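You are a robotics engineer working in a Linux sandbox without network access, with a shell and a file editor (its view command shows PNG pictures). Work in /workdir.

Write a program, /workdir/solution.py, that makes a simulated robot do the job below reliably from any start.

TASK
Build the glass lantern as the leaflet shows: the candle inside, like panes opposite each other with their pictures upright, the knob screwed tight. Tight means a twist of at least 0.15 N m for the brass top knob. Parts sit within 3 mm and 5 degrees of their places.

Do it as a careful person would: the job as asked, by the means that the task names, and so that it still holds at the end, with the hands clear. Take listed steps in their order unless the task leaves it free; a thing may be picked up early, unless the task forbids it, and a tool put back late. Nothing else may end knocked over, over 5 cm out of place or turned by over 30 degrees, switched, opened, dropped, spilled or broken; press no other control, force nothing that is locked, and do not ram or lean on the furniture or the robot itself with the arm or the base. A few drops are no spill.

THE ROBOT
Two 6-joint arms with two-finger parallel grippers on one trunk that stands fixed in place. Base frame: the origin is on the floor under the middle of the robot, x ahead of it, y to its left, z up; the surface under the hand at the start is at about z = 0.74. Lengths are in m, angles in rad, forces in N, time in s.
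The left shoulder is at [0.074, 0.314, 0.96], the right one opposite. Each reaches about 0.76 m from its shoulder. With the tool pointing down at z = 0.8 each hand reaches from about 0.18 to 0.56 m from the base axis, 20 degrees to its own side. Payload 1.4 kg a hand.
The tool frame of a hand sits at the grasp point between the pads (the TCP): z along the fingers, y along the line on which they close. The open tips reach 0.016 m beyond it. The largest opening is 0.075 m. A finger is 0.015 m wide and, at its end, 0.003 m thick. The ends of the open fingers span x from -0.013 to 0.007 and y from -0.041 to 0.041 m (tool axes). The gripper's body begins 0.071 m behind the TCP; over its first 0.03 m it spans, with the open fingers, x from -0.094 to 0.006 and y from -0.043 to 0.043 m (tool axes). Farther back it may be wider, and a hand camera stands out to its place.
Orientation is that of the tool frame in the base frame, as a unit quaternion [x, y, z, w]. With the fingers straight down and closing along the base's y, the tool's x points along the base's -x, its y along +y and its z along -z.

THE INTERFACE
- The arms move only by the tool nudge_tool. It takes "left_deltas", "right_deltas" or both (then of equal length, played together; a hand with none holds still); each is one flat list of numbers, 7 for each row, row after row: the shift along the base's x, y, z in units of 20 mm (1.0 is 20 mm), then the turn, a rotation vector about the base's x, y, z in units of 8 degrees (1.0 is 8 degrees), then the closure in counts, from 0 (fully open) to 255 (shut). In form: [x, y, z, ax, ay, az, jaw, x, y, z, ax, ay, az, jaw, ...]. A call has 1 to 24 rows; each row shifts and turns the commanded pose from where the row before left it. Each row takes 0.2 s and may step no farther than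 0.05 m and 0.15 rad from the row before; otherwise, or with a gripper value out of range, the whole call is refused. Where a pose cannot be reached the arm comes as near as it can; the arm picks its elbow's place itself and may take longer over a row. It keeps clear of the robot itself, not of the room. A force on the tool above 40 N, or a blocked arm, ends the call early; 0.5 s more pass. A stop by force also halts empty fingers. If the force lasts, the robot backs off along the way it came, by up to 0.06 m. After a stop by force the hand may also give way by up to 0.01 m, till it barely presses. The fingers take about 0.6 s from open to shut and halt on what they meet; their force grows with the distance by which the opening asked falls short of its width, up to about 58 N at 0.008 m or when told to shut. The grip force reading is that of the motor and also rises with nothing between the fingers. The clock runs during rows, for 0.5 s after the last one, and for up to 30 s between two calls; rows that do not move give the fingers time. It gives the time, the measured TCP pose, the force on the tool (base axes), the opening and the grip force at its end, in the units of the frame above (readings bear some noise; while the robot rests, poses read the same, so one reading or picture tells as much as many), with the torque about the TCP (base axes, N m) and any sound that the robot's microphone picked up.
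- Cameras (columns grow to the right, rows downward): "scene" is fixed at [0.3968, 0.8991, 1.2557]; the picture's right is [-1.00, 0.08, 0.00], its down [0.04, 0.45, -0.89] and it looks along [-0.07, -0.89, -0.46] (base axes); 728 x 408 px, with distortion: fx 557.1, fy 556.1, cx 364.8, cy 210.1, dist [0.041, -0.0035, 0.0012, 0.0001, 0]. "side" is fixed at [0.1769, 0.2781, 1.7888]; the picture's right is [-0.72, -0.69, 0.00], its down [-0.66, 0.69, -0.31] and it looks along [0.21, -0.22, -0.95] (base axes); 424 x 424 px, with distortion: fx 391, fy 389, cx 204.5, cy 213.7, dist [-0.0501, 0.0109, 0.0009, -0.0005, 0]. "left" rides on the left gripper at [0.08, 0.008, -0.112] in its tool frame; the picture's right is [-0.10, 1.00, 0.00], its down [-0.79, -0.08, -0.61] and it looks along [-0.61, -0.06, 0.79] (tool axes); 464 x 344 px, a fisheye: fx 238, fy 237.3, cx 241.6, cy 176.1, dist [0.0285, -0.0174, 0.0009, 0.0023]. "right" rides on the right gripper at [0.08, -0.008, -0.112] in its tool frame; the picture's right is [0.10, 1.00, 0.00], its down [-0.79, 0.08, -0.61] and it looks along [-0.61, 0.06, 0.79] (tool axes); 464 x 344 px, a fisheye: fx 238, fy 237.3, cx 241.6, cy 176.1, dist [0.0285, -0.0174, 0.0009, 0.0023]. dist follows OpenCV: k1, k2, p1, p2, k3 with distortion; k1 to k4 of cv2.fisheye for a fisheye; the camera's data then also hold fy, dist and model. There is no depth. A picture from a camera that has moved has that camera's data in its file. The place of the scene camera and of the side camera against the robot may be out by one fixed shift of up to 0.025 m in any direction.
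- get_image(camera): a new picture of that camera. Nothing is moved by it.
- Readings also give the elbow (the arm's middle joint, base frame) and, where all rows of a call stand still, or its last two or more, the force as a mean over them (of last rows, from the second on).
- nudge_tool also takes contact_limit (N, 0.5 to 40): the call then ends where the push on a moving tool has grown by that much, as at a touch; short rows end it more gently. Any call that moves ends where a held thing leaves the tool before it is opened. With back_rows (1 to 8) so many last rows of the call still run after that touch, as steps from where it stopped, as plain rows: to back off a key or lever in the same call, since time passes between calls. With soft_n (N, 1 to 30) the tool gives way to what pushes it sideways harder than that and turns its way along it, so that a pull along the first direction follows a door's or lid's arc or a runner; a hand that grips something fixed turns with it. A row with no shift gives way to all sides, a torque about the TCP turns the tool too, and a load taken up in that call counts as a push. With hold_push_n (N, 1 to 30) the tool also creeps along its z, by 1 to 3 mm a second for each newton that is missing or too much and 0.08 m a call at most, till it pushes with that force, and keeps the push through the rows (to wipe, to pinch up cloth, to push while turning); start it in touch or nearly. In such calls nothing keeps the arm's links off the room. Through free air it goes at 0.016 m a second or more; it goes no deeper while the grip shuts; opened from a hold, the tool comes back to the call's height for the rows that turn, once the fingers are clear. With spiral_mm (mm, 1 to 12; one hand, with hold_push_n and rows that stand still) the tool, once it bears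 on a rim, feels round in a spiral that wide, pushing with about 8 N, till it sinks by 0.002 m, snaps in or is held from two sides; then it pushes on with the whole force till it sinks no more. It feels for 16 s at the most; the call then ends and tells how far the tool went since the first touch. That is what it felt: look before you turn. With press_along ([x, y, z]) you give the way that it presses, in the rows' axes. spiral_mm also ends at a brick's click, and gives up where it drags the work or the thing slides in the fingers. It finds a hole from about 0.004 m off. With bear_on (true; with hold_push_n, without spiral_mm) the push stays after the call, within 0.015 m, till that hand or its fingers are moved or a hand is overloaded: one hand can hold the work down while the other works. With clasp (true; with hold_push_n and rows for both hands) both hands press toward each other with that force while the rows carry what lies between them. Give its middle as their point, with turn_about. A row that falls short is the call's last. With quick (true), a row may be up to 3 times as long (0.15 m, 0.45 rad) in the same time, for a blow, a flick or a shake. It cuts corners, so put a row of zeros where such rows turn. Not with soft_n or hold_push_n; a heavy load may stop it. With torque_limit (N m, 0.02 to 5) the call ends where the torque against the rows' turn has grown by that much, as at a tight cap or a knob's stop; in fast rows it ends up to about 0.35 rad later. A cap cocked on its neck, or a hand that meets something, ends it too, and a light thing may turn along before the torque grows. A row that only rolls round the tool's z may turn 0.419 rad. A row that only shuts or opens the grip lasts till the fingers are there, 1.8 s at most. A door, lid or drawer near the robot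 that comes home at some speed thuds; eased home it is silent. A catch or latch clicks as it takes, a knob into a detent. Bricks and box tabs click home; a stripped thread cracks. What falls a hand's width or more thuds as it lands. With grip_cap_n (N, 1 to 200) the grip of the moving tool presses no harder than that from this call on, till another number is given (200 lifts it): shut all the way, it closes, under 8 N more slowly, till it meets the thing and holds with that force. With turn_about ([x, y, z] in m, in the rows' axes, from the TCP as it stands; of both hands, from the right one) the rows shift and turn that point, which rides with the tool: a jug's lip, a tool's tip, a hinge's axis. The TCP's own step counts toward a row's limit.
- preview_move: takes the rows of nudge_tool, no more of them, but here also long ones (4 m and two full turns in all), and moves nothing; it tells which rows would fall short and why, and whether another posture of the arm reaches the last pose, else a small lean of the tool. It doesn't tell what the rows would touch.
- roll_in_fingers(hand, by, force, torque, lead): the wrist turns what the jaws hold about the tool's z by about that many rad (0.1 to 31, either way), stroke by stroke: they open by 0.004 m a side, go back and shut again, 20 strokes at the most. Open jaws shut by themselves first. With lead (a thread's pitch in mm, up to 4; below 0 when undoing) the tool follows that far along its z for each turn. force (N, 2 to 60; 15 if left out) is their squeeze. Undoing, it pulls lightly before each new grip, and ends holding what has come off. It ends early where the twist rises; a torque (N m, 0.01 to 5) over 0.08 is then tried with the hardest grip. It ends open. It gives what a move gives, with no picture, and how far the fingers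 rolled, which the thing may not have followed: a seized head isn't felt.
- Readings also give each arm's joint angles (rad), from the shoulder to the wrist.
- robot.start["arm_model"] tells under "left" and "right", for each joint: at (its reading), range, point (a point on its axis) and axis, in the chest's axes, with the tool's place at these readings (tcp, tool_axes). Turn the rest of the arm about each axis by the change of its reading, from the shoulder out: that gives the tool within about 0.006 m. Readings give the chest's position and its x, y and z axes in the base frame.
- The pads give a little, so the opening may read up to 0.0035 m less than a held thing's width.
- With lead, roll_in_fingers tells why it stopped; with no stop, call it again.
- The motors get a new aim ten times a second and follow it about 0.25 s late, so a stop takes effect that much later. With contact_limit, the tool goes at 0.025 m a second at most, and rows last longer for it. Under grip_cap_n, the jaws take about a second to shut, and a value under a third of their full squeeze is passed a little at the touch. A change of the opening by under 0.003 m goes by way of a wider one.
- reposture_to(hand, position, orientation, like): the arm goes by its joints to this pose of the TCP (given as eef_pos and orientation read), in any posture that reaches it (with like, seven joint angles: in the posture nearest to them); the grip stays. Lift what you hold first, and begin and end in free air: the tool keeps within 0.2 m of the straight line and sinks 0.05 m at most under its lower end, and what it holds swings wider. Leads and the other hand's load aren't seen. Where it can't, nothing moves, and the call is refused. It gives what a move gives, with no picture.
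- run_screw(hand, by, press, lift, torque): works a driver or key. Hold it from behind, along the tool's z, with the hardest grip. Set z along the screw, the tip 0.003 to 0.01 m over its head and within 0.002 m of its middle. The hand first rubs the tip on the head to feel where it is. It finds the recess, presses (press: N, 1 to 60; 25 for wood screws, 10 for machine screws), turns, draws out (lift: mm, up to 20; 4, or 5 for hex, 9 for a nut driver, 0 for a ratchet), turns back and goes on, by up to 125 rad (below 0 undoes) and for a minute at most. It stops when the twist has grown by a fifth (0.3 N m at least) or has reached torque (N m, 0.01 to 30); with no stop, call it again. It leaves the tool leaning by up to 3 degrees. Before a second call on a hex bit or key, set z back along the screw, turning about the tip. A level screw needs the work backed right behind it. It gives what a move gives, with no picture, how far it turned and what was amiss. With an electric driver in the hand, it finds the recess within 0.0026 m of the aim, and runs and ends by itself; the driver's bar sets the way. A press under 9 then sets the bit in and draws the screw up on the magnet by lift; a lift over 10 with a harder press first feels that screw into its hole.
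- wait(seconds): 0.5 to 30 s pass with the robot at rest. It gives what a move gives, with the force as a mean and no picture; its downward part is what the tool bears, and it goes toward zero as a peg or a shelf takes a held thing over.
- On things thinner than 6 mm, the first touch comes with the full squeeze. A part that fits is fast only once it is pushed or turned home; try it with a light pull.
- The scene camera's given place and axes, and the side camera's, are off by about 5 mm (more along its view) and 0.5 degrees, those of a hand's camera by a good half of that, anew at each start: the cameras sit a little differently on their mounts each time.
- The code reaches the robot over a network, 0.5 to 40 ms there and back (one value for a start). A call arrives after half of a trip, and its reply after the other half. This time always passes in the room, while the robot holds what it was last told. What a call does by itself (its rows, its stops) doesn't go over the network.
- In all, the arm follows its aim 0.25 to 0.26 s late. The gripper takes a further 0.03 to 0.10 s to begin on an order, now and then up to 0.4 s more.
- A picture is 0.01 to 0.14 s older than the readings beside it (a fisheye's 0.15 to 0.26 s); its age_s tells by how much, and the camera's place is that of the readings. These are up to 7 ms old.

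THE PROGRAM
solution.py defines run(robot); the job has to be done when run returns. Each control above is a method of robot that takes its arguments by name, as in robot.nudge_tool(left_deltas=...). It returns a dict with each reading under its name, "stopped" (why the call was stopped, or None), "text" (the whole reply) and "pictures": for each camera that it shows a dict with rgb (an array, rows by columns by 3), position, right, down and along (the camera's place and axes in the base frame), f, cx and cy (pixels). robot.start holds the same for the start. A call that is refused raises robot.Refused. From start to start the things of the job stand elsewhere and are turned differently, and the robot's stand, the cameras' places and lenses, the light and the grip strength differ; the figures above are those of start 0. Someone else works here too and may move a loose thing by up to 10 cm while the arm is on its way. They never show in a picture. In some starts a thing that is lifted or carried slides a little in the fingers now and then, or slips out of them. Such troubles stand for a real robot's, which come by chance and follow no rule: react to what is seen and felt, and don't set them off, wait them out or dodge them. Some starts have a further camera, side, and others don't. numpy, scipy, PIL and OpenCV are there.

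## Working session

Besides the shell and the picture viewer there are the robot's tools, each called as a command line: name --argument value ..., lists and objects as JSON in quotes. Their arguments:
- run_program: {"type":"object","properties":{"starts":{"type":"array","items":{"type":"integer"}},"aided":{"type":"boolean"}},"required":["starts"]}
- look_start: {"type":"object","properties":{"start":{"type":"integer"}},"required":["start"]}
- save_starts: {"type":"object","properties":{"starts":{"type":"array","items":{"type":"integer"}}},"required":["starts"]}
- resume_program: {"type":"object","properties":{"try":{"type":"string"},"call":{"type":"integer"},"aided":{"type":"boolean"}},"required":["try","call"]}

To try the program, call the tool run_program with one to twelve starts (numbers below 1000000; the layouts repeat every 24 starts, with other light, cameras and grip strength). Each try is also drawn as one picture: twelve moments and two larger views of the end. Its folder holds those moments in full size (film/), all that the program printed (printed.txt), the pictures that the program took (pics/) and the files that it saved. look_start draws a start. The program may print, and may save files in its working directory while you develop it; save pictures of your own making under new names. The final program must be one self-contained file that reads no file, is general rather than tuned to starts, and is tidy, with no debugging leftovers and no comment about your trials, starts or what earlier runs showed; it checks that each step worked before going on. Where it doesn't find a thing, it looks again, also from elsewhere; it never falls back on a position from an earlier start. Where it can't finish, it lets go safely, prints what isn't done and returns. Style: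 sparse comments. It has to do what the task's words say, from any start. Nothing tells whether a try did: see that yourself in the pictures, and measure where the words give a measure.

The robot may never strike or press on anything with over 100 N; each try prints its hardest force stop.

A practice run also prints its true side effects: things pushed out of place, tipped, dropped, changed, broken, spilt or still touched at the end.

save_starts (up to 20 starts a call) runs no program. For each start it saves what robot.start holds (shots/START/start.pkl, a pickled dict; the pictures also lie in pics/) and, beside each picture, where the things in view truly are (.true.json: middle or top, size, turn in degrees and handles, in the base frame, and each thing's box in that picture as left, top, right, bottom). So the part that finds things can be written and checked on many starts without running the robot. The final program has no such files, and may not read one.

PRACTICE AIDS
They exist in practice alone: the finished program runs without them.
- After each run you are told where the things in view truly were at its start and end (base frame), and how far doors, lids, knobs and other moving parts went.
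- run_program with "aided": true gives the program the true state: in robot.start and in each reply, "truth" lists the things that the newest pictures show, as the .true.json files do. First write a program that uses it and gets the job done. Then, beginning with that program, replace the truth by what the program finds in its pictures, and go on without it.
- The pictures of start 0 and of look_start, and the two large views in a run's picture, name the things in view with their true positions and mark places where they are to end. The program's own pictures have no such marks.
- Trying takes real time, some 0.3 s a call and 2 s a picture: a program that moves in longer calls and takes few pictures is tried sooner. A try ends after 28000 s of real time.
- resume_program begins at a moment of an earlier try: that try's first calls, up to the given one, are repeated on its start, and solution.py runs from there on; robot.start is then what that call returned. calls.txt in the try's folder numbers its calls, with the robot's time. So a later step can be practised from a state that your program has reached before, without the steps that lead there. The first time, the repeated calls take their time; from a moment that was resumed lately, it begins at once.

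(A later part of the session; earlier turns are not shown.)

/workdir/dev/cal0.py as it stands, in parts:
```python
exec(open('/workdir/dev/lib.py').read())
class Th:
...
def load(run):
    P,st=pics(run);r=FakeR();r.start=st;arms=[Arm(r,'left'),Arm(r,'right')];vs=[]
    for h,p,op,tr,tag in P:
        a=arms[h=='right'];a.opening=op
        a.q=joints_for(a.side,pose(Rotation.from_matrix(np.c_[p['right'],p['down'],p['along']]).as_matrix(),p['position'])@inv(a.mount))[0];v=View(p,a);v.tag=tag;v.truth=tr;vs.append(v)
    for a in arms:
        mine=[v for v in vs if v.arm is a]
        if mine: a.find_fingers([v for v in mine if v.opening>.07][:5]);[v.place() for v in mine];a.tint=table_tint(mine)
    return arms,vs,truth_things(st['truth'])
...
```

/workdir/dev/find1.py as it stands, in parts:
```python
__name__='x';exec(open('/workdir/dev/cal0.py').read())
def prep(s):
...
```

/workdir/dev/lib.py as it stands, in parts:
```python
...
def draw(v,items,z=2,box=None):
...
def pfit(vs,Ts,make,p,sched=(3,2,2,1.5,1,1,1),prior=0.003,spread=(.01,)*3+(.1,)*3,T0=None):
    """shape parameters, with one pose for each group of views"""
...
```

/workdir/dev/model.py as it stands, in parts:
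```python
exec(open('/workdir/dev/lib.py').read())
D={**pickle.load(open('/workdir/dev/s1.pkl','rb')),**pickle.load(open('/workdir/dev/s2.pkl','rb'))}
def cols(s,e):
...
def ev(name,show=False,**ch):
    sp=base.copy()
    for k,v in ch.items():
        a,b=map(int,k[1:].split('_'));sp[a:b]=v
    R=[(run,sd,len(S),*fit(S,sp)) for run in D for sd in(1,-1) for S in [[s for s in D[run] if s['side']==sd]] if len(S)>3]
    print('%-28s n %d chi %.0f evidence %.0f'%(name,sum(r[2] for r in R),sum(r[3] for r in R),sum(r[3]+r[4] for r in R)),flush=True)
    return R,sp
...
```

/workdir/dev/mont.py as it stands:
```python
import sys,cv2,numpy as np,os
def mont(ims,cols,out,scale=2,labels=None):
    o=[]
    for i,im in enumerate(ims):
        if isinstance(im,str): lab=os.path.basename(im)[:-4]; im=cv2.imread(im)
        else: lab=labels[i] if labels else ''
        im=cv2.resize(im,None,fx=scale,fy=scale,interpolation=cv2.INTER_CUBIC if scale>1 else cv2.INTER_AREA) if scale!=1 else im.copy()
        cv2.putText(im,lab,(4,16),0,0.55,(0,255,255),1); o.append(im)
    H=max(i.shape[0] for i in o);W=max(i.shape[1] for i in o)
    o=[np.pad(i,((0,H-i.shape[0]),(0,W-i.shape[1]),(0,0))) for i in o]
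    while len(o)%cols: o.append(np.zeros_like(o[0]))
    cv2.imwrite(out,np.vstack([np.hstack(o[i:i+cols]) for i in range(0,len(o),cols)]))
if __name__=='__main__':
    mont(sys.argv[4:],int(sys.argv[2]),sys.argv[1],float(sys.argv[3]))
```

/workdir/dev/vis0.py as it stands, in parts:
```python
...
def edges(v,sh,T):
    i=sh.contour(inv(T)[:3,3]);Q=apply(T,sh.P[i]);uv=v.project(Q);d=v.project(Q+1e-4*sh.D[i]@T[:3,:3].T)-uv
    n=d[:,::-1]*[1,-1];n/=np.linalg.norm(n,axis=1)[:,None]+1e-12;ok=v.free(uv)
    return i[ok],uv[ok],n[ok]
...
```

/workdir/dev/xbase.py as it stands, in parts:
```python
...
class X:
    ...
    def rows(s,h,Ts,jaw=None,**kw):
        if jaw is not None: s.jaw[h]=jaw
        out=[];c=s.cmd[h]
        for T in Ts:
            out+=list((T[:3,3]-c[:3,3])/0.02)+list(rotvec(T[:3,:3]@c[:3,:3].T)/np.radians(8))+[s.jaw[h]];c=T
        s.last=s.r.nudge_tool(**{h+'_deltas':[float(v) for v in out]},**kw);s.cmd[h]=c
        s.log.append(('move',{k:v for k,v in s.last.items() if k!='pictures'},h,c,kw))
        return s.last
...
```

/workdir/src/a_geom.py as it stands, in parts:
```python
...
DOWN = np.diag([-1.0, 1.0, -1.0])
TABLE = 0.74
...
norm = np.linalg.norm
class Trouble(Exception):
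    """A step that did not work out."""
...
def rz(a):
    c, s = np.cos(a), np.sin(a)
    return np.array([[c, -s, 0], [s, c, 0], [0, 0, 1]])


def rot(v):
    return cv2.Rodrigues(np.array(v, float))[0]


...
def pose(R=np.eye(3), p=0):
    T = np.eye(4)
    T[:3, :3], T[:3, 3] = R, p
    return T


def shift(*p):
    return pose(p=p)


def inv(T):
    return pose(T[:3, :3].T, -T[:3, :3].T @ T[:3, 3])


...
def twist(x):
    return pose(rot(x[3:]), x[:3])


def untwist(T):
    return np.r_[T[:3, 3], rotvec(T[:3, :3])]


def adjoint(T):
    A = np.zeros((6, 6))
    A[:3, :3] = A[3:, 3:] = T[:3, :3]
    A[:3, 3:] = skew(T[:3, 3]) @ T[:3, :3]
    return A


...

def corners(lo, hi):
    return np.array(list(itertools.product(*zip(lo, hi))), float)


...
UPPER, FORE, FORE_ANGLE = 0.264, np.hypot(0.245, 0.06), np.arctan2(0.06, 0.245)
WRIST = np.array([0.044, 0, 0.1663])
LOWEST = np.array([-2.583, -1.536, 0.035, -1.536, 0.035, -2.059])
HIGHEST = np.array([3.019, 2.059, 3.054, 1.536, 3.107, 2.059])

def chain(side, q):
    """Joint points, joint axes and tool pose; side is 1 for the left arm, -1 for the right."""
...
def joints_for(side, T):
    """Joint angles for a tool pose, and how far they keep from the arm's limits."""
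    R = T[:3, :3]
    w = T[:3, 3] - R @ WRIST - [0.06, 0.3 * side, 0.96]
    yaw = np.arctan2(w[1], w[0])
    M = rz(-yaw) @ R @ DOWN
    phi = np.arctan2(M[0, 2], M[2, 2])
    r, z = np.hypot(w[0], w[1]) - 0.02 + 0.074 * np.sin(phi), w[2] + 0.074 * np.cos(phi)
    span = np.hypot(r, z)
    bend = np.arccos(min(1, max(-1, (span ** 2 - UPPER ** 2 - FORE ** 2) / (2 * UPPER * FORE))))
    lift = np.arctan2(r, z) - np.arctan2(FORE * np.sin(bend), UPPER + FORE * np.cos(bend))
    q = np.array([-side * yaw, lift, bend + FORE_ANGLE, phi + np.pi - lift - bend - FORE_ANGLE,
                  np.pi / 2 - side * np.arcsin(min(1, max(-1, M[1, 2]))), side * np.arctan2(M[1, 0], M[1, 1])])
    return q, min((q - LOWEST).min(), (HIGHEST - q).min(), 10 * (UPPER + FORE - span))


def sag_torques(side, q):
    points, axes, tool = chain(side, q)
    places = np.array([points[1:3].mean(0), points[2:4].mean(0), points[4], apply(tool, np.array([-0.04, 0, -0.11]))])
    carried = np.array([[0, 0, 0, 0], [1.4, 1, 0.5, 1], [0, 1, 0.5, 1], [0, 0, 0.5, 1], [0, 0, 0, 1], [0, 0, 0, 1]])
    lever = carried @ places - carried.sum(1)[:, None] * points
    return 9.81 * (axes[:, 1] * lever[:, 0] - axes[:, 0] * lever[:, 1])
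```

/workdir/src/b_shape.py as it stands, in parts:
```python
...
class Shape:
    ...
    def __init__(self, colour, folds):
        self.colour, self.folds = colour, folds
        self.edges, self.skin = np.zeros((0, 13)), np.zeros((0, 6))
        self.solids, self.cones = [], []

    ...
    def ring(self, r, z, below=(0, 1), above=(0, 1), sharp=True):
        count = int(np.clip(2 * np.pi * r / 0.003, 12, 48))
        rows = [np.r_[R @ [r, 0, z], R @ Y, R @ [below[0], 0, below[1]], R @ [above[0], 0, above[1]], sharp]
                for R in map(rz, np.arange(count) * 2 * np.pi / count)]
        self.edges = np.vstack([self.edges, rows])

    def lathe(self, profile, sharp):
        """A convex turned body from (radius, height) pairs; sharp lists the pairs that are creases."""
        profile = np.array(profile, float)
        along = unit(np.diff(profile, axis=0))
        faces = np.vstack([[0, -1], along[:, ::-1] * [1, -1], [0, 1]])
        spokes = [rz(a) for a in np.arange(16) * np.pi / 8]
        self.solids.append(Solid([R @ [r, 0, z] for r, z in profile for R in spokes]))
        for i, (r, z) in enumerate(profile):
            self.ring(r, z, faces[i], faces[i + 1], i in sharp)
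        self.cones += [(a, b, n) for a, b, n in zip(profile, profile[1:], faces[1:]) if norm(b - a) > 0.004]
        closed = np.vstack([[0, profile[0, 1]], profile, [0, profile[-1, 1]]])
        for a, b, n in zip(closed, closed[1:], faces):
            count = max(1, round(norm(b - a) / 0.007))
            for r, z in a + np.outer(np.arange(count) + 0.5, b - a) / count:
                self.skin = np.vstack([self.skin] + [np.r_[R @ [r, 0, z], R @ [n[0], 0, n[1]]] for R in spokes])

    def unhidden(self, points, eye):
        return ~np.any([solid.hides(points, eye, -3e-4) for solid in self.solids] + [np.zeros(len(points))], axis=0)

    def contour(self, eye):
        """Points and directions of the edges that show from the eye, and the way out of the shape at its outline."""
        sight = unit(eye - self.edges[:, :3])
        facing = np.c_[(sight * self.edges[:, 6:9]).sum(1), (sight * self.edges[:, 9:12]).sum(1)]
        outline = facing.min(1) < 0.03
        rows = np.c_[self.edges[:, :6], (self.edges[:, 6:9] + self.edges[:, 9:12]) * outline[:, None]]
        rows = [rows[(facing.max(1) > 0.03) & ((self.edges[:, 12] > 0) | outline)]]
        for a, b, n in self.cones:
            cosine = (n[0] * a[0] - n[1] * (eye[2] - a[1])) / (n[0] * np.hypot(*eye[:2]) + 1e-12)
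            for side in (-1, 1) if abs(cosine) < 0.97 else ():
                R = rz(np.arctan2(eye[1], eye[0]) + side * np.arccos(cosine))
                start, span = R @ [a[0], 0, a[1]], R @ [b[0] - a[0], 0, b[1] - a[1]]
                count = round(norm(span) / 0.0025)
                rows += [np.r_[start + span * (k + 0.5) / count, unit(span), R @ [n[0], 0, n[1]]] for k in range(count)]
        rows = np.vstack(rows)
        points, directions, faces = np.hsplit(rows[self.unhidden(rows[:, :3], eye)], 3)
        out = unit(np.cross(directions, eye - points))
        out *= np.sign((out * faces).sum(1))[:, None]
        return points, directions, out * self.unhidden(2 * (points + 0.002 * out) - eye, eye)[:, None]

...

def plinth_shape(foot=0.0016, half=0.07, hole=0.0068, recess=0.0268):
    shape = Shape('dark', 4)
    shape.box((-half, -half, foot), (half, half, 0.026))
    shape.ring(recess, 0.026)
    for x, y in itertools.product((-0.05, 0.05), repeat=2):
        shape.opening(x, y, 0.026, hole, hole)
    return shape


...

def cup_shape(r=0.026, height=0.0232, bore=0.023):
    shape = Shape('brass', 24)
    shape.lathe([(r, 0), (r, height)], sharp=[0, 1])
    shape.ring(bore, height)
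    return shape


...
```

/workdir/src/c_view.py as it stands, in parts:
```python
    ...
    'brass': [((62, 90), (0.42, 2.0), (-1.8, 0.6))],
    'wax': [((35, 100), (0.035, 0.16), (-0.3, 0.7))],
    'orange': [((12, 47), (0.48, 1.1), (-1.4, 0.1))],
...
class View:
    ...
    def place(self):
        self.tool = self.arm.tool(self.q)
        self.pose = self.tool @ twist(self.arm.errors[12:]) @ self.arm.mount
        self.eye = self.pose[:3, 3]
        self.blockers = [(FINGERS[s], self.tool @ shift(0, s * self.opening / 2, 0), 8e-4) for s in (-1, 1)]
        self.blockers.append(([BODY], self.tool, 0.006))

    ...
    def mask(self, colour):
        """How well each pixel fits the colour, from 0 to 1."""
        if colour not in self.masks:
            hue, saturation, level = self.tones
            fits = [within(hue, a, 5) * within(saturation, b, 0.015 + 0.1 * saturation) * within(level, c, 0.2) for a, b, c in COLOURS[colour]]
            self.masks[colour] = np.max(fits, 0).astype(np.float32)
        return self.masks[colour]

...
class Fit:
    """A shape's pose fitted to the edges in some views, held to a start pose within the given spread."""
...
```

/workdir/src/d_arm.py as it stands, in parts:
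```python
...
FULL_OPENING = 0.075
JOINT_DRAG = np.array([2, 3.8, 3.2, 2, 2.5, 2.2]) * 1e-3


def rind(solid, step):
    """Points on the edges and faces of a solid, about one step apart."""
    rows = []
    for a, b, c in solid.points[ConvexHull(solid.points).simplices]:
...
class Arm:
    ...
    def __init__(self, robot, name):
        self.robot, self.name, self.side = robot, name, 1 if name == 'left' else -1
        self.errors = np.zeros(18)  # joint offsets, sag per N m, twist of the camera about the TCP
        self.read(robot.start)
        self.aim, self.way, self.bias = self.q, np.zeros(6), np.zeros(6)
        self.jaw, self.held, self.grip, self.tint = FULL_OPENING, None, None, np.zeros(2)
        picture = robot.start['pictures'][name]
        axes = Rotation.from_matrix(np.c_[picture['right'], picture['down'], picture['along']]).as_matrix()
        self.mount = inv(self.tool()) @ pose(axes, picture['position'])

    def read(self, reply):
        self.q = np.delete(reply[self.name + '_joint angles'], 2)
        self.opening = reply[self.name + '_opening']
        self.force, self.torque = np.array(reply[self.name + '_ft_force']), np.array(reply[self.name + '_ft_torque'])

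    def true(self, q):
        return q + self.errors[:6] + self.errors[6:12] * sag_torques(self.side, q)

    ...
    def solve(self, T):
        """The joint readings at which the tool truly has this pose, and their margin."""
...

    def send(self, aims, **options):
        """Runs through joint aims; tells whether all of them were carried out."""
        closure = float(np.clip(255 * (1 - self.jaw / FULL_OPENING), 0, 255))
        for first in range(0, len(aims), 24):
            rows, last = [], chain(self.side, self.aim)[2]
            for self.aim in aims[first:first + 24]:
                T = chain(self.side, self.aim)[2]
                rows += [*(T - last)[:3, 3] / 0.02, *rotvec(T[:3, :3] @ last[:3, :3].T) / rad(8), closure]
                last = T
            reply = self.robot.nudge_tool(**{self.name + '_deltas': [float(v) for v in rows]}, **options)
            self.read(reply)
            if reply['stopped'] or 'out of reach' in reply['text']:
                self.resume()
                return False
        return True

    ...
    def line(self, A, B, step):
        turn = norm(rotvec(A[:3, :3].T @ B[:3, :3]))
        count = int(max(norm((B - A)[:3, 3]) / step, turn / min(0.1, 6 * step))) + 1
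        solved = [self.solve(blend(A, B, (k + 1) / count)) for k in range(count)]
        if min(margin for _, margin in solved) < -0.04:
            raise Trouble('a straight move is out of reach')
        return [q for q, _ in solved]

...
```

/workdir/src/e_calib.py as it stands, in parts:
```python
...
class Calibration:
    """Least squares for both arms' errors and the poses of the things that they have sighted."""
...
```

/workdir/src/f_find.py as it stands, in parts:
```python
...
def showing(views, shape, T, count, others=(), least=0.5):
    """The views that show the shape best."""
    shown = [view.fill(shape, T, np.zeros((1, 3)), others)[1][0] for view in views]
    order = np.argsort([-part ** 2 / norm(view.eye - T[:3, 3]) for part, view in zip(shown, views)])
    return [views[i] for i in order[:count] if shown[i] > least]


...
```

```bash
cd /workdir; cat > /tmp/t4.py <<'E'
exec(open('/workdir/dev/model.py').read())
R,sp=ev('base shift',p18_21=.015)
for run,sd,n,chi,ld,e in R:
    # displacement of the TCP by the joint errors at a few postures
    q=joints_for(sd,pose(DOWN,[.35,.3*sd,.85]))[0];d=(chain(sd,q+e[:6]+e[6:12]*sag_torques(sd,q))[2]-chain(sd,q)[2])[:3,3]
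    print(run[4:],'%2d'%sd,n,'%4.0f'%chi,np.degrees(e[:6]).round(1),np.degrees(e[7:12]).round(1),'base',(e[18:21]*1e3).round(0),'joint-made',(d*1e3).round(0))
ev('base+tool shift',p18_21=.015,p12_15=.002);ev('base+len',p18_21=.015,p30_32=.003);ev('base+rot',p18_21=.015,p21_24=.01);ev('base+toolrot',p18_21=.015,p15_18=.015);ev('base nosag',p18_21=.015,p6_12=1e-5)
E
python /tmp/t4.py
```

```text
base shift                   n 146 chi 771 evidence 2208
start24  1 6   23 [-0.8 -0.1  0.4  0.8 -1.7 -0.2] [-0.1  0.2  0.  -0.3  0.1] base [ 5.  1. -0.] joint-made [-9. -1.  0.]
start24 -1 6   33 [ 0.5 -0.6  0.5 -1.2  1.6  4.3] [0.  0.1 0.7 0.1 0.1] base [-0. -3.  3.] joint-made [ 0.  1. -2.]
start25 -1 4   22 [-0.1 -0.3  0.1 -1.8  0.6  1.1] [-0.1 -0.1  0.1  0.3  0.2] base [-11.   3.  -4.] joint-made [11. -1.  3.]
start26  1 4   24 [ 0.2  1.3 -0.6  0.7  1.  -1.1] [-0.1  0.2  0.6 -0.5  0.2] base [ 5. -2.  5.] joint-made [-6.  3. -3.]
start26 -1 7   43 [-0.6 -0.5 -0.1  2.4 -0.6 -3.4] [-0.   0.2  0.6  0.   0.1] base [15.  3. -2.] joint-made [-14.  -4.   2.]
start29 -1 5   40 [-0.5 -0.4  0.6 -1.1 -0.9 -0.9] [-0.   0.2  0.2  0.3  0.1] base [2. 1. 4.] joint-made [-3. -1. -3.]
start30  1 4   19 [-0.2  0.   0.5 -2.1 -0.   0.3] [-0.   0.1 -0.2  0.1  0.1] base [-9. -0.  4.] joint-made [ 4.  1. -4.]
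start30 -1 6   48 [-0.1 -0.7  1.4 -0.3  1.3 -0.8] [0.1 0.  1.2 0.1 0.2] base [5. 4. 5.] joint-made [-7. -5. -3.]
start31  1 4   18 [-0.1 -0.2 -0.8 -3.6 -1.4 -2.2] [ 0.  -0.1 -0.3  0.7  0.1] base [-23.   5.  -3.] joint-made [23. -2.  2.]
start31 -1 4   18 [ 0.  -0.2  1.5  3.3  1.9  0.1] [-0.1  0.1  0.5 -0.3  0.1] base [17.  5.  3.] joint-made [-24.  -5.   0.]
start33  1 4   10 [ 0.4 -0.9  1.   1.9  2.6  1.9] [0.  0.  0.3 0.3 0.1] base [10. -4.  1.] joint-made [-14.   4.   1.]
start33 -1 5   35 [-0.  -1.3 -0.1 -3.5  0.  -0.8] [0.1 0.1 0.5 0.2 0.1] base [-13.   0.   4.] joint-made [14. -1. -1.]
start35  1 4   61 [-0.4  0.3 -0.7 -0.7 -1.6 -2. ] [ 0.1  0.4  0.  -0.5  0.3] base [6. 4. 9.] joint-made [-5. -1. -7.]
start14  1 12  115 [ 0.2 -2.2 -0.3 -2.7 -0.5 -0.5] [ 0.1  0.2  0.7  0.6 -0.1] base [-11.   2.  -3.] joint-made [11. -2.  3.]
start14 -1 13   40 [-0.6 -0.5  0.4  1.  -2.1  2.9] [ 0.  -0.   0.8  0.4  0. ] base [ 4. -6. -1.] joint-made [-5.  6.  1.]
start23  1 9   51 [-0.1  0.1  0.4  3.1  1.1 -3.7] [ 0.1 -0.1  0.3  0.1  0. ] base [12. -3.  2.] joint-made [-15.   6.  -2.]
start23 -1 4   13 [ 0.  -0.5  0.2  1.5 -0.2  3.8] [ 0.  -0.   0.3  0.3  0. ] base [ 7. -4. -2.] joint-made [-6.  4.  2.]
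start11  1 17   60 [-0.4 -0.3  0.2  1.3 -0.8 -1.9] [ 0.1 -0.1  1.3  0.3  0.1] base [ 4. -1. -0.] joint-made [-4.  1.  0.]
start11 -1 6   20 [ 0.6 -0.6 -0.6 -1.1  2.3 -4.3] [ 0.1 -0.2  0.2  0.   0. ] base [-11.   3.  -4.] joint-made [13. -7.  3.]
start9  1 10   36 [ 0.7 -0.8  0.4  1.9  2.9  1.7] [0.1 0.1 0.8 0.4 0. ] base [11. -3.  1.] joint-made [-12.   4.   1.]
start9 -1 12   40 [-0.  -0.5  0.3 -3.5  1.  -0.6] [ 0.1 -0.1  0.3  0.4  0. ] base [-17.   0.   3.] joint-made [15. -3. -3.]
base+tool shift              n 146 chi 726 evidence 2231
base+len                     n 146 chi 762 evidence 2223
base+rot                     n 146 chi 538 evidence 2056
base+toolrot                 n 146 chi 729 evidence 2237
base nosag                   n 146 chi 914 evidence 2236
```

```bash
cd /workdir; cat > /tmp/t4.py <<'E'
exec(open('/workdir/dev/lib.py').read())
D={**pickle.load(open('/workdir/dev/s1.pkl','rb')),**pickle.load(open('/workdir/dev/s2.pkl','rb'))}
REF=[.35,.3,.85]
def cols(s,e):
    side,q=s['side'],s['q'];pts,ax,tool=chain(side,q+e[:6]+e[6:12]*sag_torques(side,q));jn=np.c_[np.cross(pts,ax),ax].T
    q0=joints_for(side,pose(DOWN,np.array(REF)*[1,side,1]))[0];p0,a0,t0=chain(side,q0+e[:6]);c=chain(side,q0)[2][:3,3]
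    B=pose(rot(e[21:24]),c+e[18:21])@shift(*-t0[:3,3]);comp=np.r_[-np.cross(a0,t0[:3,3]-p0).T,np.zeros((3,6))]
    tool=B@tool;A=adjoint(B)
    J=np.c_[A@jn+comp,A@jn*sag_torques(side,q),adjoint(tool),adjoint(shift(*c))]
    return tool@twist(e[12:18])@s['mount']@s['seen'],J,A@jn
base=np.r_[Calibration.SPREAD,[.003]*3,[1e-6]*3];N=24;JN=.0015
def fit(S,sp):
    e=np.zeros(N);names=sorted({s['name'] for s in S});m=np.zeros(6*len(names));sm=np.tile([4e-4,4e-4,4e-4,1e-3,1e-3,.005],len(names))
    for it in range(5):
        H=np.diag(np.r_[sp,sm]**-2.);b=-H@np.r_[e,m];chi=0;ld=0
        for s in S:
            k=names.index(s['name']);W=s['T']@twist(m[6*k:6*k+6]);M,J,jn=cols(s,e);B=adjoint(inv(W));r=untwist(inv(W)@M);J=np.c_[B@J,np.zeros((6,len(m)))];J[:,N+6*k:N+6+6*k]=-np.eye(6)
            C=np.linalg.inv(s['info']+1e-2*np.eye(6))+JN**2*B@jn@jn.T@B.T;w=np.linalg.inv(C);c=r@w@r;w=w/(1+c/60*(it>1));chi+=60*np.log(1+c/60);H+=J.T@w@J;b-=J.T@w@r;ld+=np.linalg.slogdet(C)[1]+80
        x=np.linalg.solve(H,b);e=e+x[:N];m=m+x[N:]
    return chi+((e/sp)**2).sum()+((m/sm)**2).sum(),ld+np.linalg.slogdet(H)[1]+2*np.log(np.r_[sp,sm]).sum(),e
def ev(name='',**ch):
    sp=base.copy()
    for k,v in ch.items():
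        a,b=map(int,k[1:].split('_'));sp[a:b]=v
    R=[(run,sd,len(S),*fit(S,sp)) for run in D for sd in(1,-1) for S in [[s for s in D[run] if s['side']==sd]] if len(S)>3]
    print('%-50s chi %.0f evidence %.0f'%(name+str(ch),sum(r[3] for r in R),sum(r[3]+r[4] for r in R)),flush=True)
    return R,sp
ev();ev(p21_23=.006);ev(p21_23=.012);ev(p23_24=.01)
base[21:23]=.008
for REF in([.3,.3,.85],[.4,.3,.85],[.35,.2,.85],[.35,.4,.85],[.35,.3,.95],[.35,.3,.78],[.25,.45,1.0]): ev(str(REF))
REF=[.35,.3,.85];ev(p18_21=.002);ev(p0_1=.01);ev(p0_1=.01,p1_3=.015);base[0]=.01;base[1:3]=.015;ev(p3_6=.04);ev(p6_12=1e-5);ev(p7_9=.002);ev(p9_12=.008);ev(p12_15=.001);ev(p15_18=.003);ev(p15_18=.012)
for JN in(.0007,.001,.002): ev(str(JN))
JN=.001;R,_=ev();E=np.array([r[-1] for r in R]);print('mean',E.mean(0)*1e3,'\nsd',E.std(0)*1e3)
E
OMP_NUM_THREADS=1 python /tmp/t4.py
```

```text
{}                                                 chi 784 evidence 2722
{'p21_23': 0.006}                                  chi 572 evidence 2557
{'p21_23': 0.012}                                  chi 489 evidence 2515
{'p23_24': 0.01}                                   chi 784 evidence 2724
[0.3, 0.3, 0.85]{}                                 chi 529 evidence 2529
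[0.4, 0.3, 0.85]{}                                 chi 535 evidence 2536
[0.35, 0.2, 0.85]{}                                chi 550 evidence 2548
[0.35, 0.4, 0.85]{}                                chi 550 evidence 2554
[0.35, 0.3, 0.95]{}                                chi 533 evidence 2527
[0.35, 0.3, 0.78]{}                                chi 532 evidence 2540
[0.25, 0.45, 1.0]{}                                chi 585 evidence 2583
{'p18_21': 0.002}                                  chi 545 evidence 2521
{'p0_1': 0.01}                                     chi 540 evidence 2498
{'p0_1': 0.01, 'p1_3': 0.015}                      chi 552 evidence 2454
{'p3_6': 0.04}                                     chi 578 evidence 2431
{'p6_12': 1e-05}                                   chi 647 evidence 2392
{'p7_9': 0.002}                                    chi 556 evidence 2407
{'p9_12': 0.008}                                   chi 573 evidence 2452
{'p12_15': 0.001}                                  chi 529 evidence 2460
{'p15_18': 0.003}                                  chi 584 evidence 2451
{'p15_18': 0.012}                                  chi 531 evidence 2485
0.0007{}                                           chi 902 evidence 2489
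0.001{}                                            chi 717 evidence 2433
0.002{}                                            chi 457 evidence 2519
{}                                                 chi 717 evidence 2433
mean [ -0.08   1.91   1.21   4.25   0.22  -3.12   0.     0.64  -0.62   8.84   5.46   1.5    0.03   0.12  -0.07  -0.45  -3.23  -1.02  -0.32   0.24   1.66   0.01 -13.17   0.  ] 
sd [ 6.43  9.11  4.39 39.5  25.39 39.49  0.    0.6   1.07  5.52  6.69  1.7   0.18  0.23  0.06  3.26  3.07  2.3   0.83  1.63  0.95  3.88  5.39  0.  ]
```

```bash
cd /workdir; python - <<'E'
s=open('/tmp/t4.py').read()
s=s[:s.index("ev();ev(")]
s=s.replace("b=-H@np.r_[e,m]","b=-H@np.r_[e-MU,m]").replace("((e/sp)**2)","(((e-MU)/sp)**2)").replace("np.r_[sp,sm]).sum(),e","np.r_[sp,sm]).sum(),np.r_[e,np.diag(np.linalg.inv(H))[:N]]")
s+='''
MU=np.zeros(N);JN=.0011;REF=[.33,.3,.88];base[21:23]=.01;base[0]=.01;base[1:3]=.015;base[3:6]=.04
for it in range(25):
    R,_=ev() if it%6==0 else (lambda sp:([(0,0,0,*fit(S,sp)) for run in D for sd in(1,-1) for S in [[s for s in D[run] if s['side']==sd]] if len(S)>3],0))(base)
    E=np.array([r[-1] for r in R]);MU=E[:,:N].mean(0);MU[:6]=0;base=np.sqrt(((E[:,:N]-MU)**2).mean(0)+E[:,N:].mean(0))
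print('mean',MU*1e3,'\\nsd',base*1e3)
'''
open('/workdir/dev/model2.py','w').write(s)
E
OMP_NUM_THREADS=1 python dev/model2.py
```

```text
{}                                                 chi 672 evidence 2392
{}                                                 chi 702 evidence 2025
{}                                                 chi 721 evidence 1999
{}                                                 chi 726 evidence 1990
{}                                                 chi 728 evidence 1985
mean [  0.     0.     0.     0.     0.     0.     0.     1.11  -0.52  10.02  19.54  31.86   0.25   0.48  -0.46  -0.18  -2.49   2.77   0.24   0.05   2.12   0.4  -19.34   0.  ] 
sd [ 6.69  6.78  4.54 45.89 24.35 37.49  2.    0.1   0.17  4.02  4.1  16.67  0.43  0.6   0.26  3.4   2.44 10.05  0.45  1.05  0.28  1.25  2.31  0.  ]
```

```bash
cd /workdir; python - <<'E'
s=open('src/a_geom.py').read()
s=s.replace('''    """Joint angles for a tool pose, and how far they keep from the arm's limits."""''','''    """Joint angles for a tool pose; out of reach, the elbow comes out straight."""''')
s=s.replace('''    q = np.array([-side * yaw, lift, bend + FORE_ANGLE, phi + np.pi - lift - bend - FORE_ANGLE,
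                  np.pi / 2 - side * np.arcsin(min(1, max(-1, M[1, 2]))), side * np.arctan2(M[1, 0], M[1, 1])])
    return q, min((q - LOWEST).min(), (HIGHEST - q).min(), 10 * (UPPER + FORE - span))
''','''    return np.array([-side * yaw, lift, bend + FORE_ANGLE, phi + np.pi - lift - bend - FORE_ANGLE,
                     np.pi / 2 - side * np.arcsin(min(1, max(-1, M[1, 2]))), side * np.arctan2(M[1, 0], M[1, 1])])


def leeway(q):
    return min((q - LOWEST).min(), (HIGHEST - q).min())
''')
s=s.replace("LOWEST = np.array([-2.583, -1.536, 0.035, -1.536, 0.035, -2.059])\nHIGHEST = np.array([3.019, 2.059, 3.054, 1.536, 3.107, 2.059])","LOWEST = np.array([-1.5, -1.2, 0.5, -1.536, 0.4, -2.059])\nHIGHEST = np.array([1.5, 1.7, 2.9, 1.536, 2.74, 2.059])")
open('src/a_geom.py','w').write(s)

s=open('src/d_arm.py').read()
s=s.replace("        self.errors = np.zeros(18)  # joint offsets, sag per N m, twist of the camera about the TCP\n","        self.set_errors(USUAL_ERRORS)\n")
s=s.replace("self.mount = inv(self.tool()) @ pose(axes, picture['position'])","self.mount = inv(chain(self.side, self.q)[2]) @ pose(axes, picture['position'])")
a=s.index("    def true(self, q):");b=s.index("    def send(")
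s=s[:a]+'''    def set_errors(self, errors):
        self.errors, self.middle = errors, np.array([0.33, 0.3 * self.side, 0.88])
        self.home = joints_for(self.side, pose(DOWN, self.middle)) + errors[:6]
        self.frame = shift(*self.middle) @ twist(errors[18:]) @ shift(*-chain(self.side, self.home)[2][:3, 3])

    def true(self, q):
        return q + self.errors[:6] + self.errors[6:12] * sag_torques(self.side, q)

    def tool(self, q=None):
        return self.frame @ chain(self.side, self.true(self.q if q is None else q))[2]

    def solve(self, T):
        """The joint readings at which the tool truly has this pose."""
        q = joints_for(self.side, inv(self.frame) @ T) - self.errors[:6]
        return q if leeway(q) < -0.1 else 2 * q + self.errors[:6] - self.true(q)

'''+s[b:]
s=s.replace('''        if min(margin for _, margin in solved) < -0.04:
            raise Trouble('a straight move is out of reach')
        return [q for q, _ in solved]''','''        if min(map(leeway, solved)) < -0.03:
            raise Trouble('a straight move is out of reach')
        return solved''')
s=s.replace('''JOINT_DRAG = np.array([2, 3.8, 3.2, 2, 2.5, 2.2]) * 1e-3
''','''JOINT_DRAG = np.array([2, 3.8, 3.2, 2, 2.5, 2.2]) * 1e-3

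# What the motors do not read: joint offsets, sag per N m, the camera's twist about the TCP, the whole arm's twist.
USUAL_ERRORS = np.array([0, 0, 0, 0, 0, 0, 0, 1.1, -0.5, 10, 19, 25, 0, 0, 0, 0, -2.5, 0, 0, 0, 2, 0, -19, 0]) * 1e-3
ERROR_SPREAD = np.array([8, 9, 7, 50, 30, 40, 1, 0.4, 0.5, 5, 6, 20, 0.5, 0.6, 0.5, 4, 3.5, 10, 1.2, 1.5, 1, 2.5, 3.5, 1]) * 1e-3
''')
open('src/d_arm.py','w').write(s)
s=open('src/c_view.py').read()
s=s.replace("twist(self.arm.errors[12:])","twist(self.arm.errors[12:18])")
open('src/c_view.py','w').write(s)
s=open('dev/cal0.py').read()
s=s.replace("@inv(a.mount))[0];v=View","@inv(a.mount));v=View")
open('dev/cal0.py','w').write(s)
E
cat > src/e_calib.py <<'E'


# ---------------------------------------------------------------- calibration

class Calibration:
    """Least squares for both arms' errors and the poses of the things that they have sighted."""

    def __init__(self, arms):
        self.arms, self.marks, self.sightings = arms, [], []
        self.cov = np.diag(np.tile(ERROR_SPREAD, 2) ** 2)

    def terms(self, view, mark, seen, noise):
        """Error of one sighting, its slopes against all unknowns, and its covariance."""
        arm, W = view.arm, self.marks[mark][0]
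        points, axes, tool = chain(arm.side, arm.true(view.q))
        back, tool = adjoint(inv(W)), arm.frame @ tool
        joints = adjoint(inv(W) @ arm.frame) @ np.c_[np.cross(points, axes), axes].T
        points, axes, home = chain(arm.side, arm.home)
        offsets = joints - back[:, :3] @ np.cross(axes, home[:3, 3] - points).T
        J, first = np.zeros((6, 48 + 6 * len(self.marks))), 24 * self.arms.index(arm)
        J[:, first:first + 24] = np.c_[offsets, joints * sag_torques(arm.side, view.q), back @ adjoint(tool), back @ adjoint(shift(*arm.middle))]
        J[:, 48 + 6 * mark:54 + 6 * mark] = -np.eye(6)
        error = untwist(inv(W) @ tool @ twist(arm.errors[12:18]) @ arm.mount @ seen)
        return error, J, noise + 0.0012 ** 2 * joints @ joints.T

    def add(self, view, thing, fit):
        """Takes in a sighting; a thing that is not where it was counts as a new mark."""
        seen = inv(view.pose) @ fit.pose
        noise = np.linalg.inv(fit.info + 1e-2 * np.eye(6))
        if thing.mark is not None:
            turn = inv(fit.pose) @ turned_like(fit.pose, self.marks[thing.mark][0], 4)
            seen, noise = seen @ turn, adjoint(inv(turn)) @ noise @ adjoint(inv(turn)).T
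            error, J, cov = self.terms(view, thing.mark, seen, noise)
            if error @ np.linalg.solve(cov + J @ self.cov @ J.T + np.diag([1e-3] * 3 + [5e-3] * 3) ** 2, error) > 40:
                thing.mark = None
        if thing.mark is None:
            thing.mark = len(self.marks)
            self.marks.append([view.pose @ seen, thing.shape is PLINTH])
        self.sightings.append((view, thing.mark, seen, noise))
        for _ in range(2):
            self.improve()
        thing.pose = self.marks[thing.mark][0]

    def improve(self):
        H = np.diag(np.r_[np.tile(ERROR_SPREAD, 2) ** -2, np.ones(6 * len(self.marks))])
        b = H @ np.r_[USUAL_ERRORS - self.arms[0].errors, USUAL_ERRORS - self.arms[1].errors, np.zeros(6 * len(self.marks))]
        for k, (W, on_table) in enumerate(self.marks):
            if on_table:
                index, weight = 48 + 6 * k + np.array([2, 3, 4]), np.array([0.0005, 0.002, 0.002]) ** -2
                H[index, index] += weight
                b[index] += weight * [TABLE - W[2, 3], -W[2, 1], W[2, 0]]
        for sighting in self.sightings:
            error, J, cov = self.terms(*sighting)
            weight = np.linalg.inv(cov)
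            weight /= 1 + (error @ weight @ error / 30 if sighting is not self.sightings[-1] else 0)
            H += J.T @ weight @ J
            b -= J.T @ weight @ error
        self.cov = np.linalg.inv(H)
        step = self.cov @ b
        for arm, part in zip(self.arms, step[:48].reshape(2, 24)):
            arm.set_errors(arm.errors + part)
        for mark, part in zip(self.marks, step[48:].reshape(-1, 6)):
            mark[0] = mark[0] @ twist(part)
E
python - <<'E'
s=open('/workdir/src/a_geom.py').read()
s=s.replace('''def corners(''','''def turns(count):
    return [pose(rz(2 * np.pi * k / count)) for k in range(count)]


def turned_like(T, other, folds):
    """T, turned by its own symmetry so that it points most nearly like the other pose."""
    return max((T @ S for S in turns(folds)), key=lambda U: np.trace(U[:3, :3].T @ other[:3, :3]))


def corners(''')
open('/workdir/src/a_geom.py','w').write(s)
E
export OMP_NUM_THREADS=1 OPENBLAS_NUM_THREADS=1; python dev/find1.py 24 25 26 27 28 29 > /tmp/a.txt 2>&1 & python dev/find1.py 30 31 32 33 34 35 > /tmp/b.txt 2>&1; wait; cat /tmp/a.txt /tmp/b.txt
```

```text
24 n 13 2 off [-0. -1. -0.] rack(1 1 -0 t0/0 m0.64 f0.52) yaw-0.1 board(1 1 1 t0/0 m0.58 f0.74) cup(2 3 1 t27/0 m0.45 f0.92) candle(-2 1 5 t1/0 m0.51 f0.58) cowl(-1 0 1 t14/15 m0.57 f0.83) knob(-1 2 3 t6/0 m0.70 f0.84) 5s 18s
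25 n 12 3 off [-173. -259.   -0.] rack(173 258 0 t0/0 m0.68 f0.51) yaw0.1 board(176 258 0 t0/0 m0.61 f0.77) cup(174 258 5 t20/0 m0.43 f0.89) candle(172 257 4 t20/20 m0.63 f0.58) cowl(171 258 1 t14/13 m0.68 f0.82) knob(172 259 3 t14/0 m0.62 f0.87) 5s 18s
26 n 11 2 off [-1. -0. -0.] rack(0 0 -0 t0/0 m0.64 f0.51) yaw-0.5 board(3 0 0 t0/0 m0.63 f0.69) cup(1 -0 1 t6/0 m0.48 f0.81) candle(-0 -0 3 t2/0 m0.68 f0.89) cowl(2 -1 -1 t1/0 m0.72 f0.87) knob(-1 -0 3 t10/0 m0.81 f0.85) 6s 21s
27 n 10 2 off [-0. -0.  0.] rack(-0 0 -1 t0/0 m0.66 f0.56) yaw-0.1 board(1 0 1 t0/0 m0.59 f0.80) cup(0 -0 2 t2/0 m0.54 f0.85) candle(-2 -2 9 t82/0 m0.39 f0.62) cowl(-0 -0 1 t4/0 m0.64 f0.80) knob(2 -0 0 t95/94 m0.64 f0.65) 5s 21s
28 n 14 2 off [-0. -0.  0.] rack(2 1 -1 t0/0 m0.64 f0.59) yaw-0.3 board(-0 0 -0 t0/0 m0.60 f0.83) cup(-1 0 -0 t1/0 m0.59 f0.73) candle(3 0 4 t14/0 m0.45 f0.66) cowl(-2 -0 0 t1/0 m0.68 f0.87) knob(-1 -0 1 t11/0 m0.76 f0.90) 8s 21s
29 n 11 2 off [-2. -1. -0.] rack(-1 1 -0 t0/0 m0.69 f0.56) yaw-0.0 board(1 0 -0 t0/0 m0.63 f0.61) cup(-2 1 1 t6/0 m0.69 f0.91) candle(-2 -1 4 t95/90 m0.57 f0.74) cowl(1 -0 -0 t6/0 m0.61 f0.84) knob(188 375 4 t36/0 m0.73 f0.81) 6s 22s
30 n 15 2 off [-0.  0. -0.] rack(-0 -0 -0 t0/0 m0.63 f0.50) yaw-0.6 board(-0 -0 -0 t0/0 m0.64 f0.70) cup(-0 1 1 t2/0 m0.52 f0.90) candle(-2 1 5 t3/0 m0.70 f0.78) cowl(-0 0 -1 t15/17 m0.64 f0.80) knob(-3 0 3 t15/0 m0.75 f0.75) 5s 17s
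31 n 12 2 off [ 2. -1. -0.] rack(-1 -1 0 t0/0 m0.53 f0.51) yaw0.2 board(-1 -1 -1 t0/0 m0.56 f0.68) cup(-3 1 -1 t3/0 m0.47 f0.92) candle(-0 -3 2 t7/0 m0.53 f0.67) cowl(-3 -1 -2 t2/0 m0.63 f0.86) knob(0 -5 1 t5/0 m0.63 f0.78) 5s 19s
32 n 12 2 off [-2. -0. -0.] rack(-0 0 -0 t0/0 m0.68 f0.61) yaw-0.2 board(2 1 1 t0/0 m0.56 f0.87) cup(0 -0 0 t3/0 m0.52 f0.89) candle(0 0 4 t2/0 m0.63 f0.78) cowl(2 1 1 t1/0 m0.72 f0.87) knob(2 -1 3 t8/0 m0.81 f0.77) 6s 20s
33 n 12 2 off [ 1. -1. -0.] rack(-1 1 0 t0/0 m0.70 f0.58) yaw-0.0 board(0 0 -1 t0/0 m0.75 f0.77) cup(-1 2 7 t25/0 m0.44 f0.87) candle(299 613 5 t25/0 m0.32 f0.50) cowl(1 1 -1 t19/19 m0.70 f0.84) knob(-0 0 2 t9/0 m0.77 f0.81) 5s 19s
34 n 13 2 off [ 2. -1. -0.] rack(1 -0 -1 t0/0 m0.56 f0.56) yaw-0.2 board(0 -0 -1 t0/0 m0.60 f0.79) cup(-0 -1 1 t2/0 m0.60 f0.94) candle(-1 -1 4 t3/0 m0.75 f0.89) cowl(-1 -1 -1 t24/24 m0.67 f0.90) knob(-1 -0 2 t8/0 m0.74 f0.78) 6s 21s
35 n 8 2 off [-2.  0. -0.] rack(2 -0 -0 t0/0 m0.59 f0.54) yaw-0.7 board(0 -1 1 t0/0 m0.67 f0.62) cup(2 -1 1 t21/0 m0.47 f0.93) candle(-0 -1 6 t19/21 m0.74 f0.73) cowl(-0 1 2 t1/0 m0.79 f0.90) knob(0 1 2 t5/0 m0.71 f0.88) 5s 19s
```

```bash
cd /workdir; cat > /tmp/t5.py <<'E'
exec(open('/workdir/dev/find1.py').read())
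ims=[];C={}
for s in (24,26,28,32,34):
    arms,vs,th,cal,P=prep(s)
    for t in th:
        if t.name in('cup','candle','cowl','knob') and not t.tilt:
            for v in showing(vs,t.shape,t.pose,3,least=.9): C.setdefault(t.name,[]).append((norm(v.eye-t.pose[:3,3]),v,t))
for n,L in C.items():
    L.sort(key=lambda x:x[0])
    for d,v,t in L[:6]:
        f=Fit([v],t.shape,t.pose,[.003,.003,.0003,.001,.001,.001],4);ims.append(draw(v,[(t.shape,f.pose)],5 if n!='knob' else 7,270))
mont(ims,6,'/workdir/v/m.png',1)
E
OMP_NUM_THREADS=1 python /tmp/t5.py
```

```text
(no output)
```

View /workdir/v/m.png

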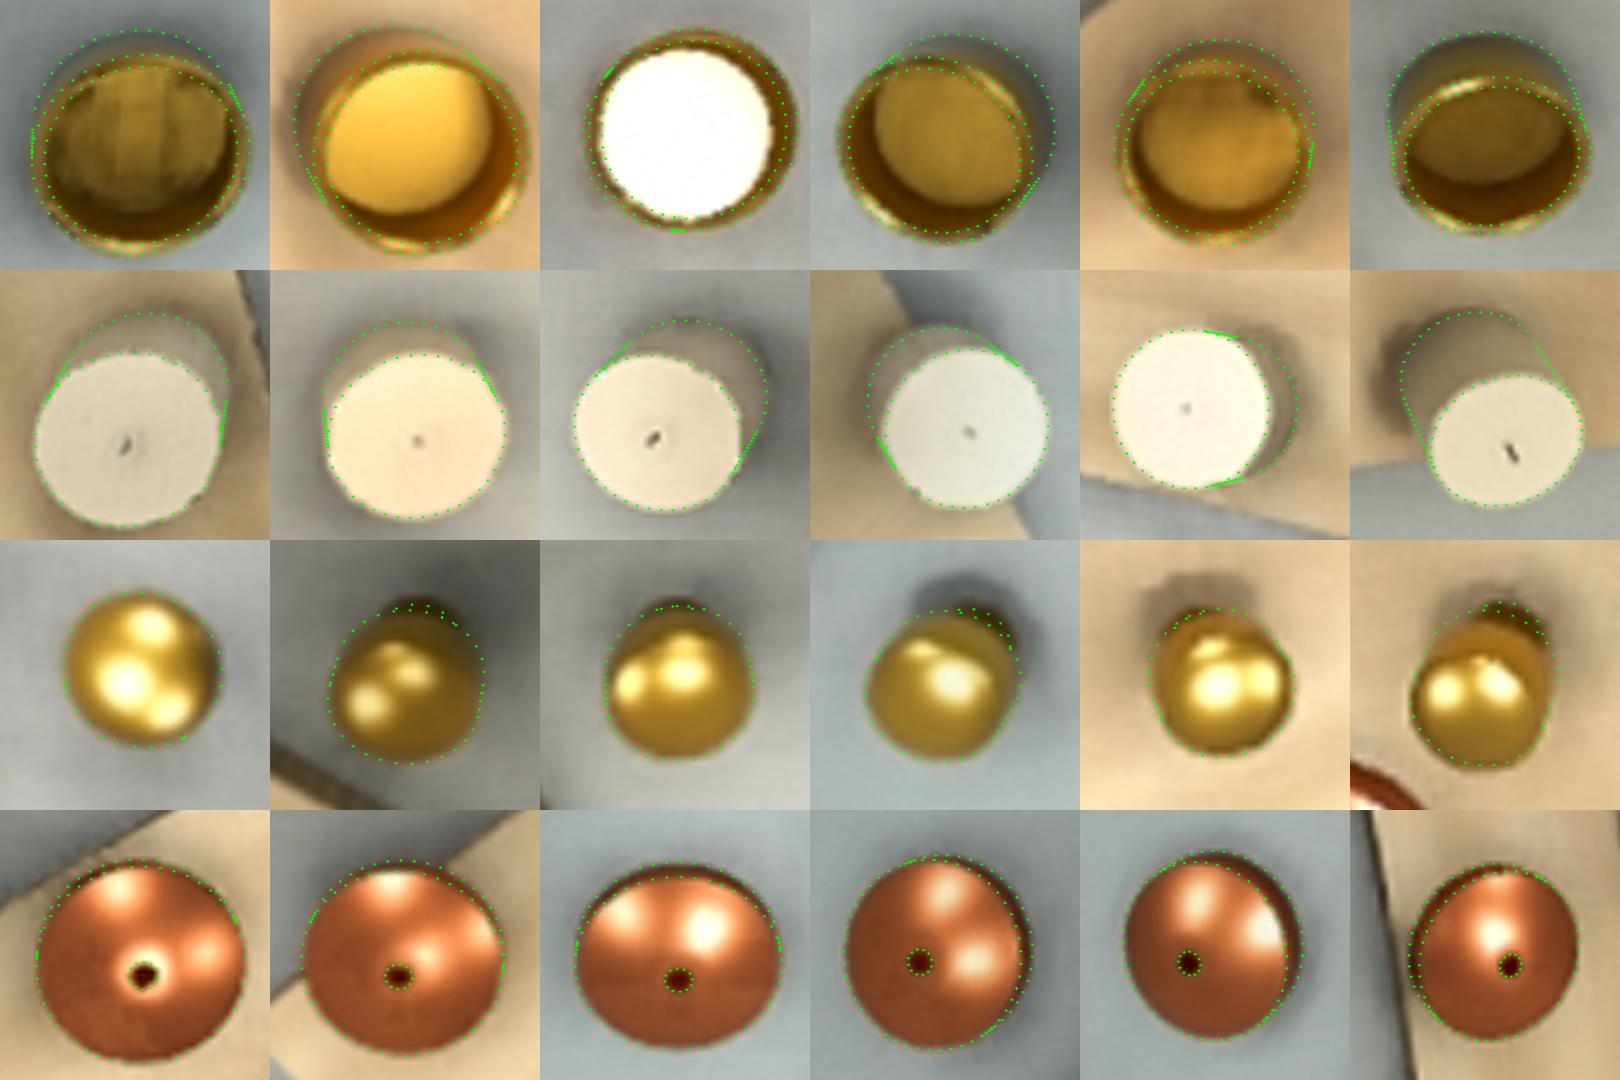

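```bash
cd /workdir; python - <<'E'
s=open('src/b_shape.py').read()
s=s.replace("self.solids, self.cones = [], []","self.solids, self.cones, self.wells = [], [], []")
s=s.replace('''    def lathe(self, profile, sharp):''','''    def well(self, r, floor, top):
        self.ring(r, top)
        self.wells.append((top, np.array([np.r_[S[:3, :3] @ [r, 0, floor], S[:3, 1], 0, 0, 0] for S in turns(48)])))

    def lathe(self, profile, sharp):''')
s=s.replace('''        points, directions, faces = np.hsplit(rows[self.unhidden(rows[:, :3], eye)], 3)
''','''        rows = [rows[self.unhidden(rows[:, :3], eye)]]
        for top, floor in self.wells if eye[2] > 0.05 else ():
            passing = floor[:, :2] + (eye[:2] - floor[:, :2]) * (top - floor[0, 2]) / (eye[2] - floor[0, 2])
            rows.append(floor[norm(passing, axis=1) < floor[0, 0] - 0.001])
        points, directions, faces = np.hsplit(np.vstack(rows), 3)
''')
s=s.replace("def plinth_shape(foot=0.0016, half=0.07, hole=0.0068, recess=0.0268):","def plinth_shape(floor=0.016, recess=0.0268, foot=0.0016, half=0.07, hole=0.0068):").replace("shape.ring(recess, 0.026)","shape.well(recess, floor, 0.026)")
s=s.replace("def cup_shape(r=0.026, height=0.0232, bore=0.023):","def cup_shape(floor=0.003, r=0.026, height=0.0232, bore=0.023):").replace("""    shape.lathe([(r, 0), (r, height)], sharp=[0, 1])
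    shape.ring(bore, height)""","""    shape.lathe([(r, 0), (r, height)], sharp=[1])
    shape.edges = shape.edges[shape.edges[:, 2] > 0]  # the mirroring wall hides its foot
    shape.well(bore, floor, height)""")
open('src/b_shape.py','w').write(s)
s=open('src/c_view.py').read()
s=s.replace("    'wax': [((35, 100), (0.035, 0.16), (-0.3, 0.7))],","    'wax': [((35, 100), (0.035, 0.16), (-0.1, 0.7)), ((48, 100), (0.05, 0.18), (-0.6, 0.7))],")
s=s.replace('''            self.masks[colour] = np.max(fits, 0).astype(np.float32)
''','''            self.masks[colour] = mask = np.max(fits, 0).astype(np.float32)
            if colour in ('brass', 'copper', 'orange', 'green'):  # highlights and pictures belong to them
                outlines = cv2.findContours((mask > 0.5).astype(np.uint8), cv2.RETR_EXTERNAL, cv2.CHAIN_APPROX_SIMPLE)[0]
                cv2.drawContours(mask, outlines, -1, 1.0, cv2.FILLED)
''')
open('src/c_view.py','w').write(s)
E
cat > /tmp/t5.py <<'E'
exec(open('/workdir/dev/find1.py').read())
C={}
for s in (24,26,28,30,32,34):
    arms,vs,th,cal,P=prep(s)
    for t in th:
        if t.name in('cup','candle','cowl','knob','plinth') and not t.tilt:
            g=[v for v in showing(vs,t.shape,t.pose,4,least=.9) if norm(v.eye-t.pose[:3,3])<.42]
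            for v in g: C.setdefault(t.name,[]).append(([v],Fit([v],t.shape,t.pose,[.003,.003,.0005,.002,.002,.01],4).pose,t.pose))
for n,mk,p in(('plinth',plinth_shape,[.016,.0268]),('cup',cup_shape,[.003,.026,.0232,.023]),('candle',candle_shape,[.0203,.033]),('cowl',cowl_shape,[.028,.0092,.008,.016,.0037]),('knob',knob_shape,[.008,.012,.014,.023,.009,.0275])):
    g,T,T0=map(list,zip(*C[n]));print(n);pfit(g,T,mk,p,spread=[.0012,.0012,.0007,.004,.004,.01],T0=T0)
E
OMP_NUM_THREADS=1 python /tmp/t5.py
```

```text
plinth
p [13.84 26.87] 
sd [0.11 0.04] med 0.11169300973415375 0.14550617337226868 13
cup
p [ 3.78 26.11 24.   22.71] 
sd [0.53 0.05 0.49 0.05] med 0.20608943700790405 0.39531615376472473 21
candle
p [19.99 36.49] 
sd [0.03 0.18] med 0.18215928226709366 0.2946351543068886 17
cowl
p [27.78 10.12  8.   16.19  3.4 ] 
sd [0.06 0.23 3.   0.28 0.09] med 0.1504112333059311 0.2306094765663147 7
knob
p [ 9.66 15.05 14.13 23.55 11.54 26.61] 
sd [0.16 0.33 0.06 0.33 1.5  1.59] med 0.12026577442884445 0.1752471923828125 15
```

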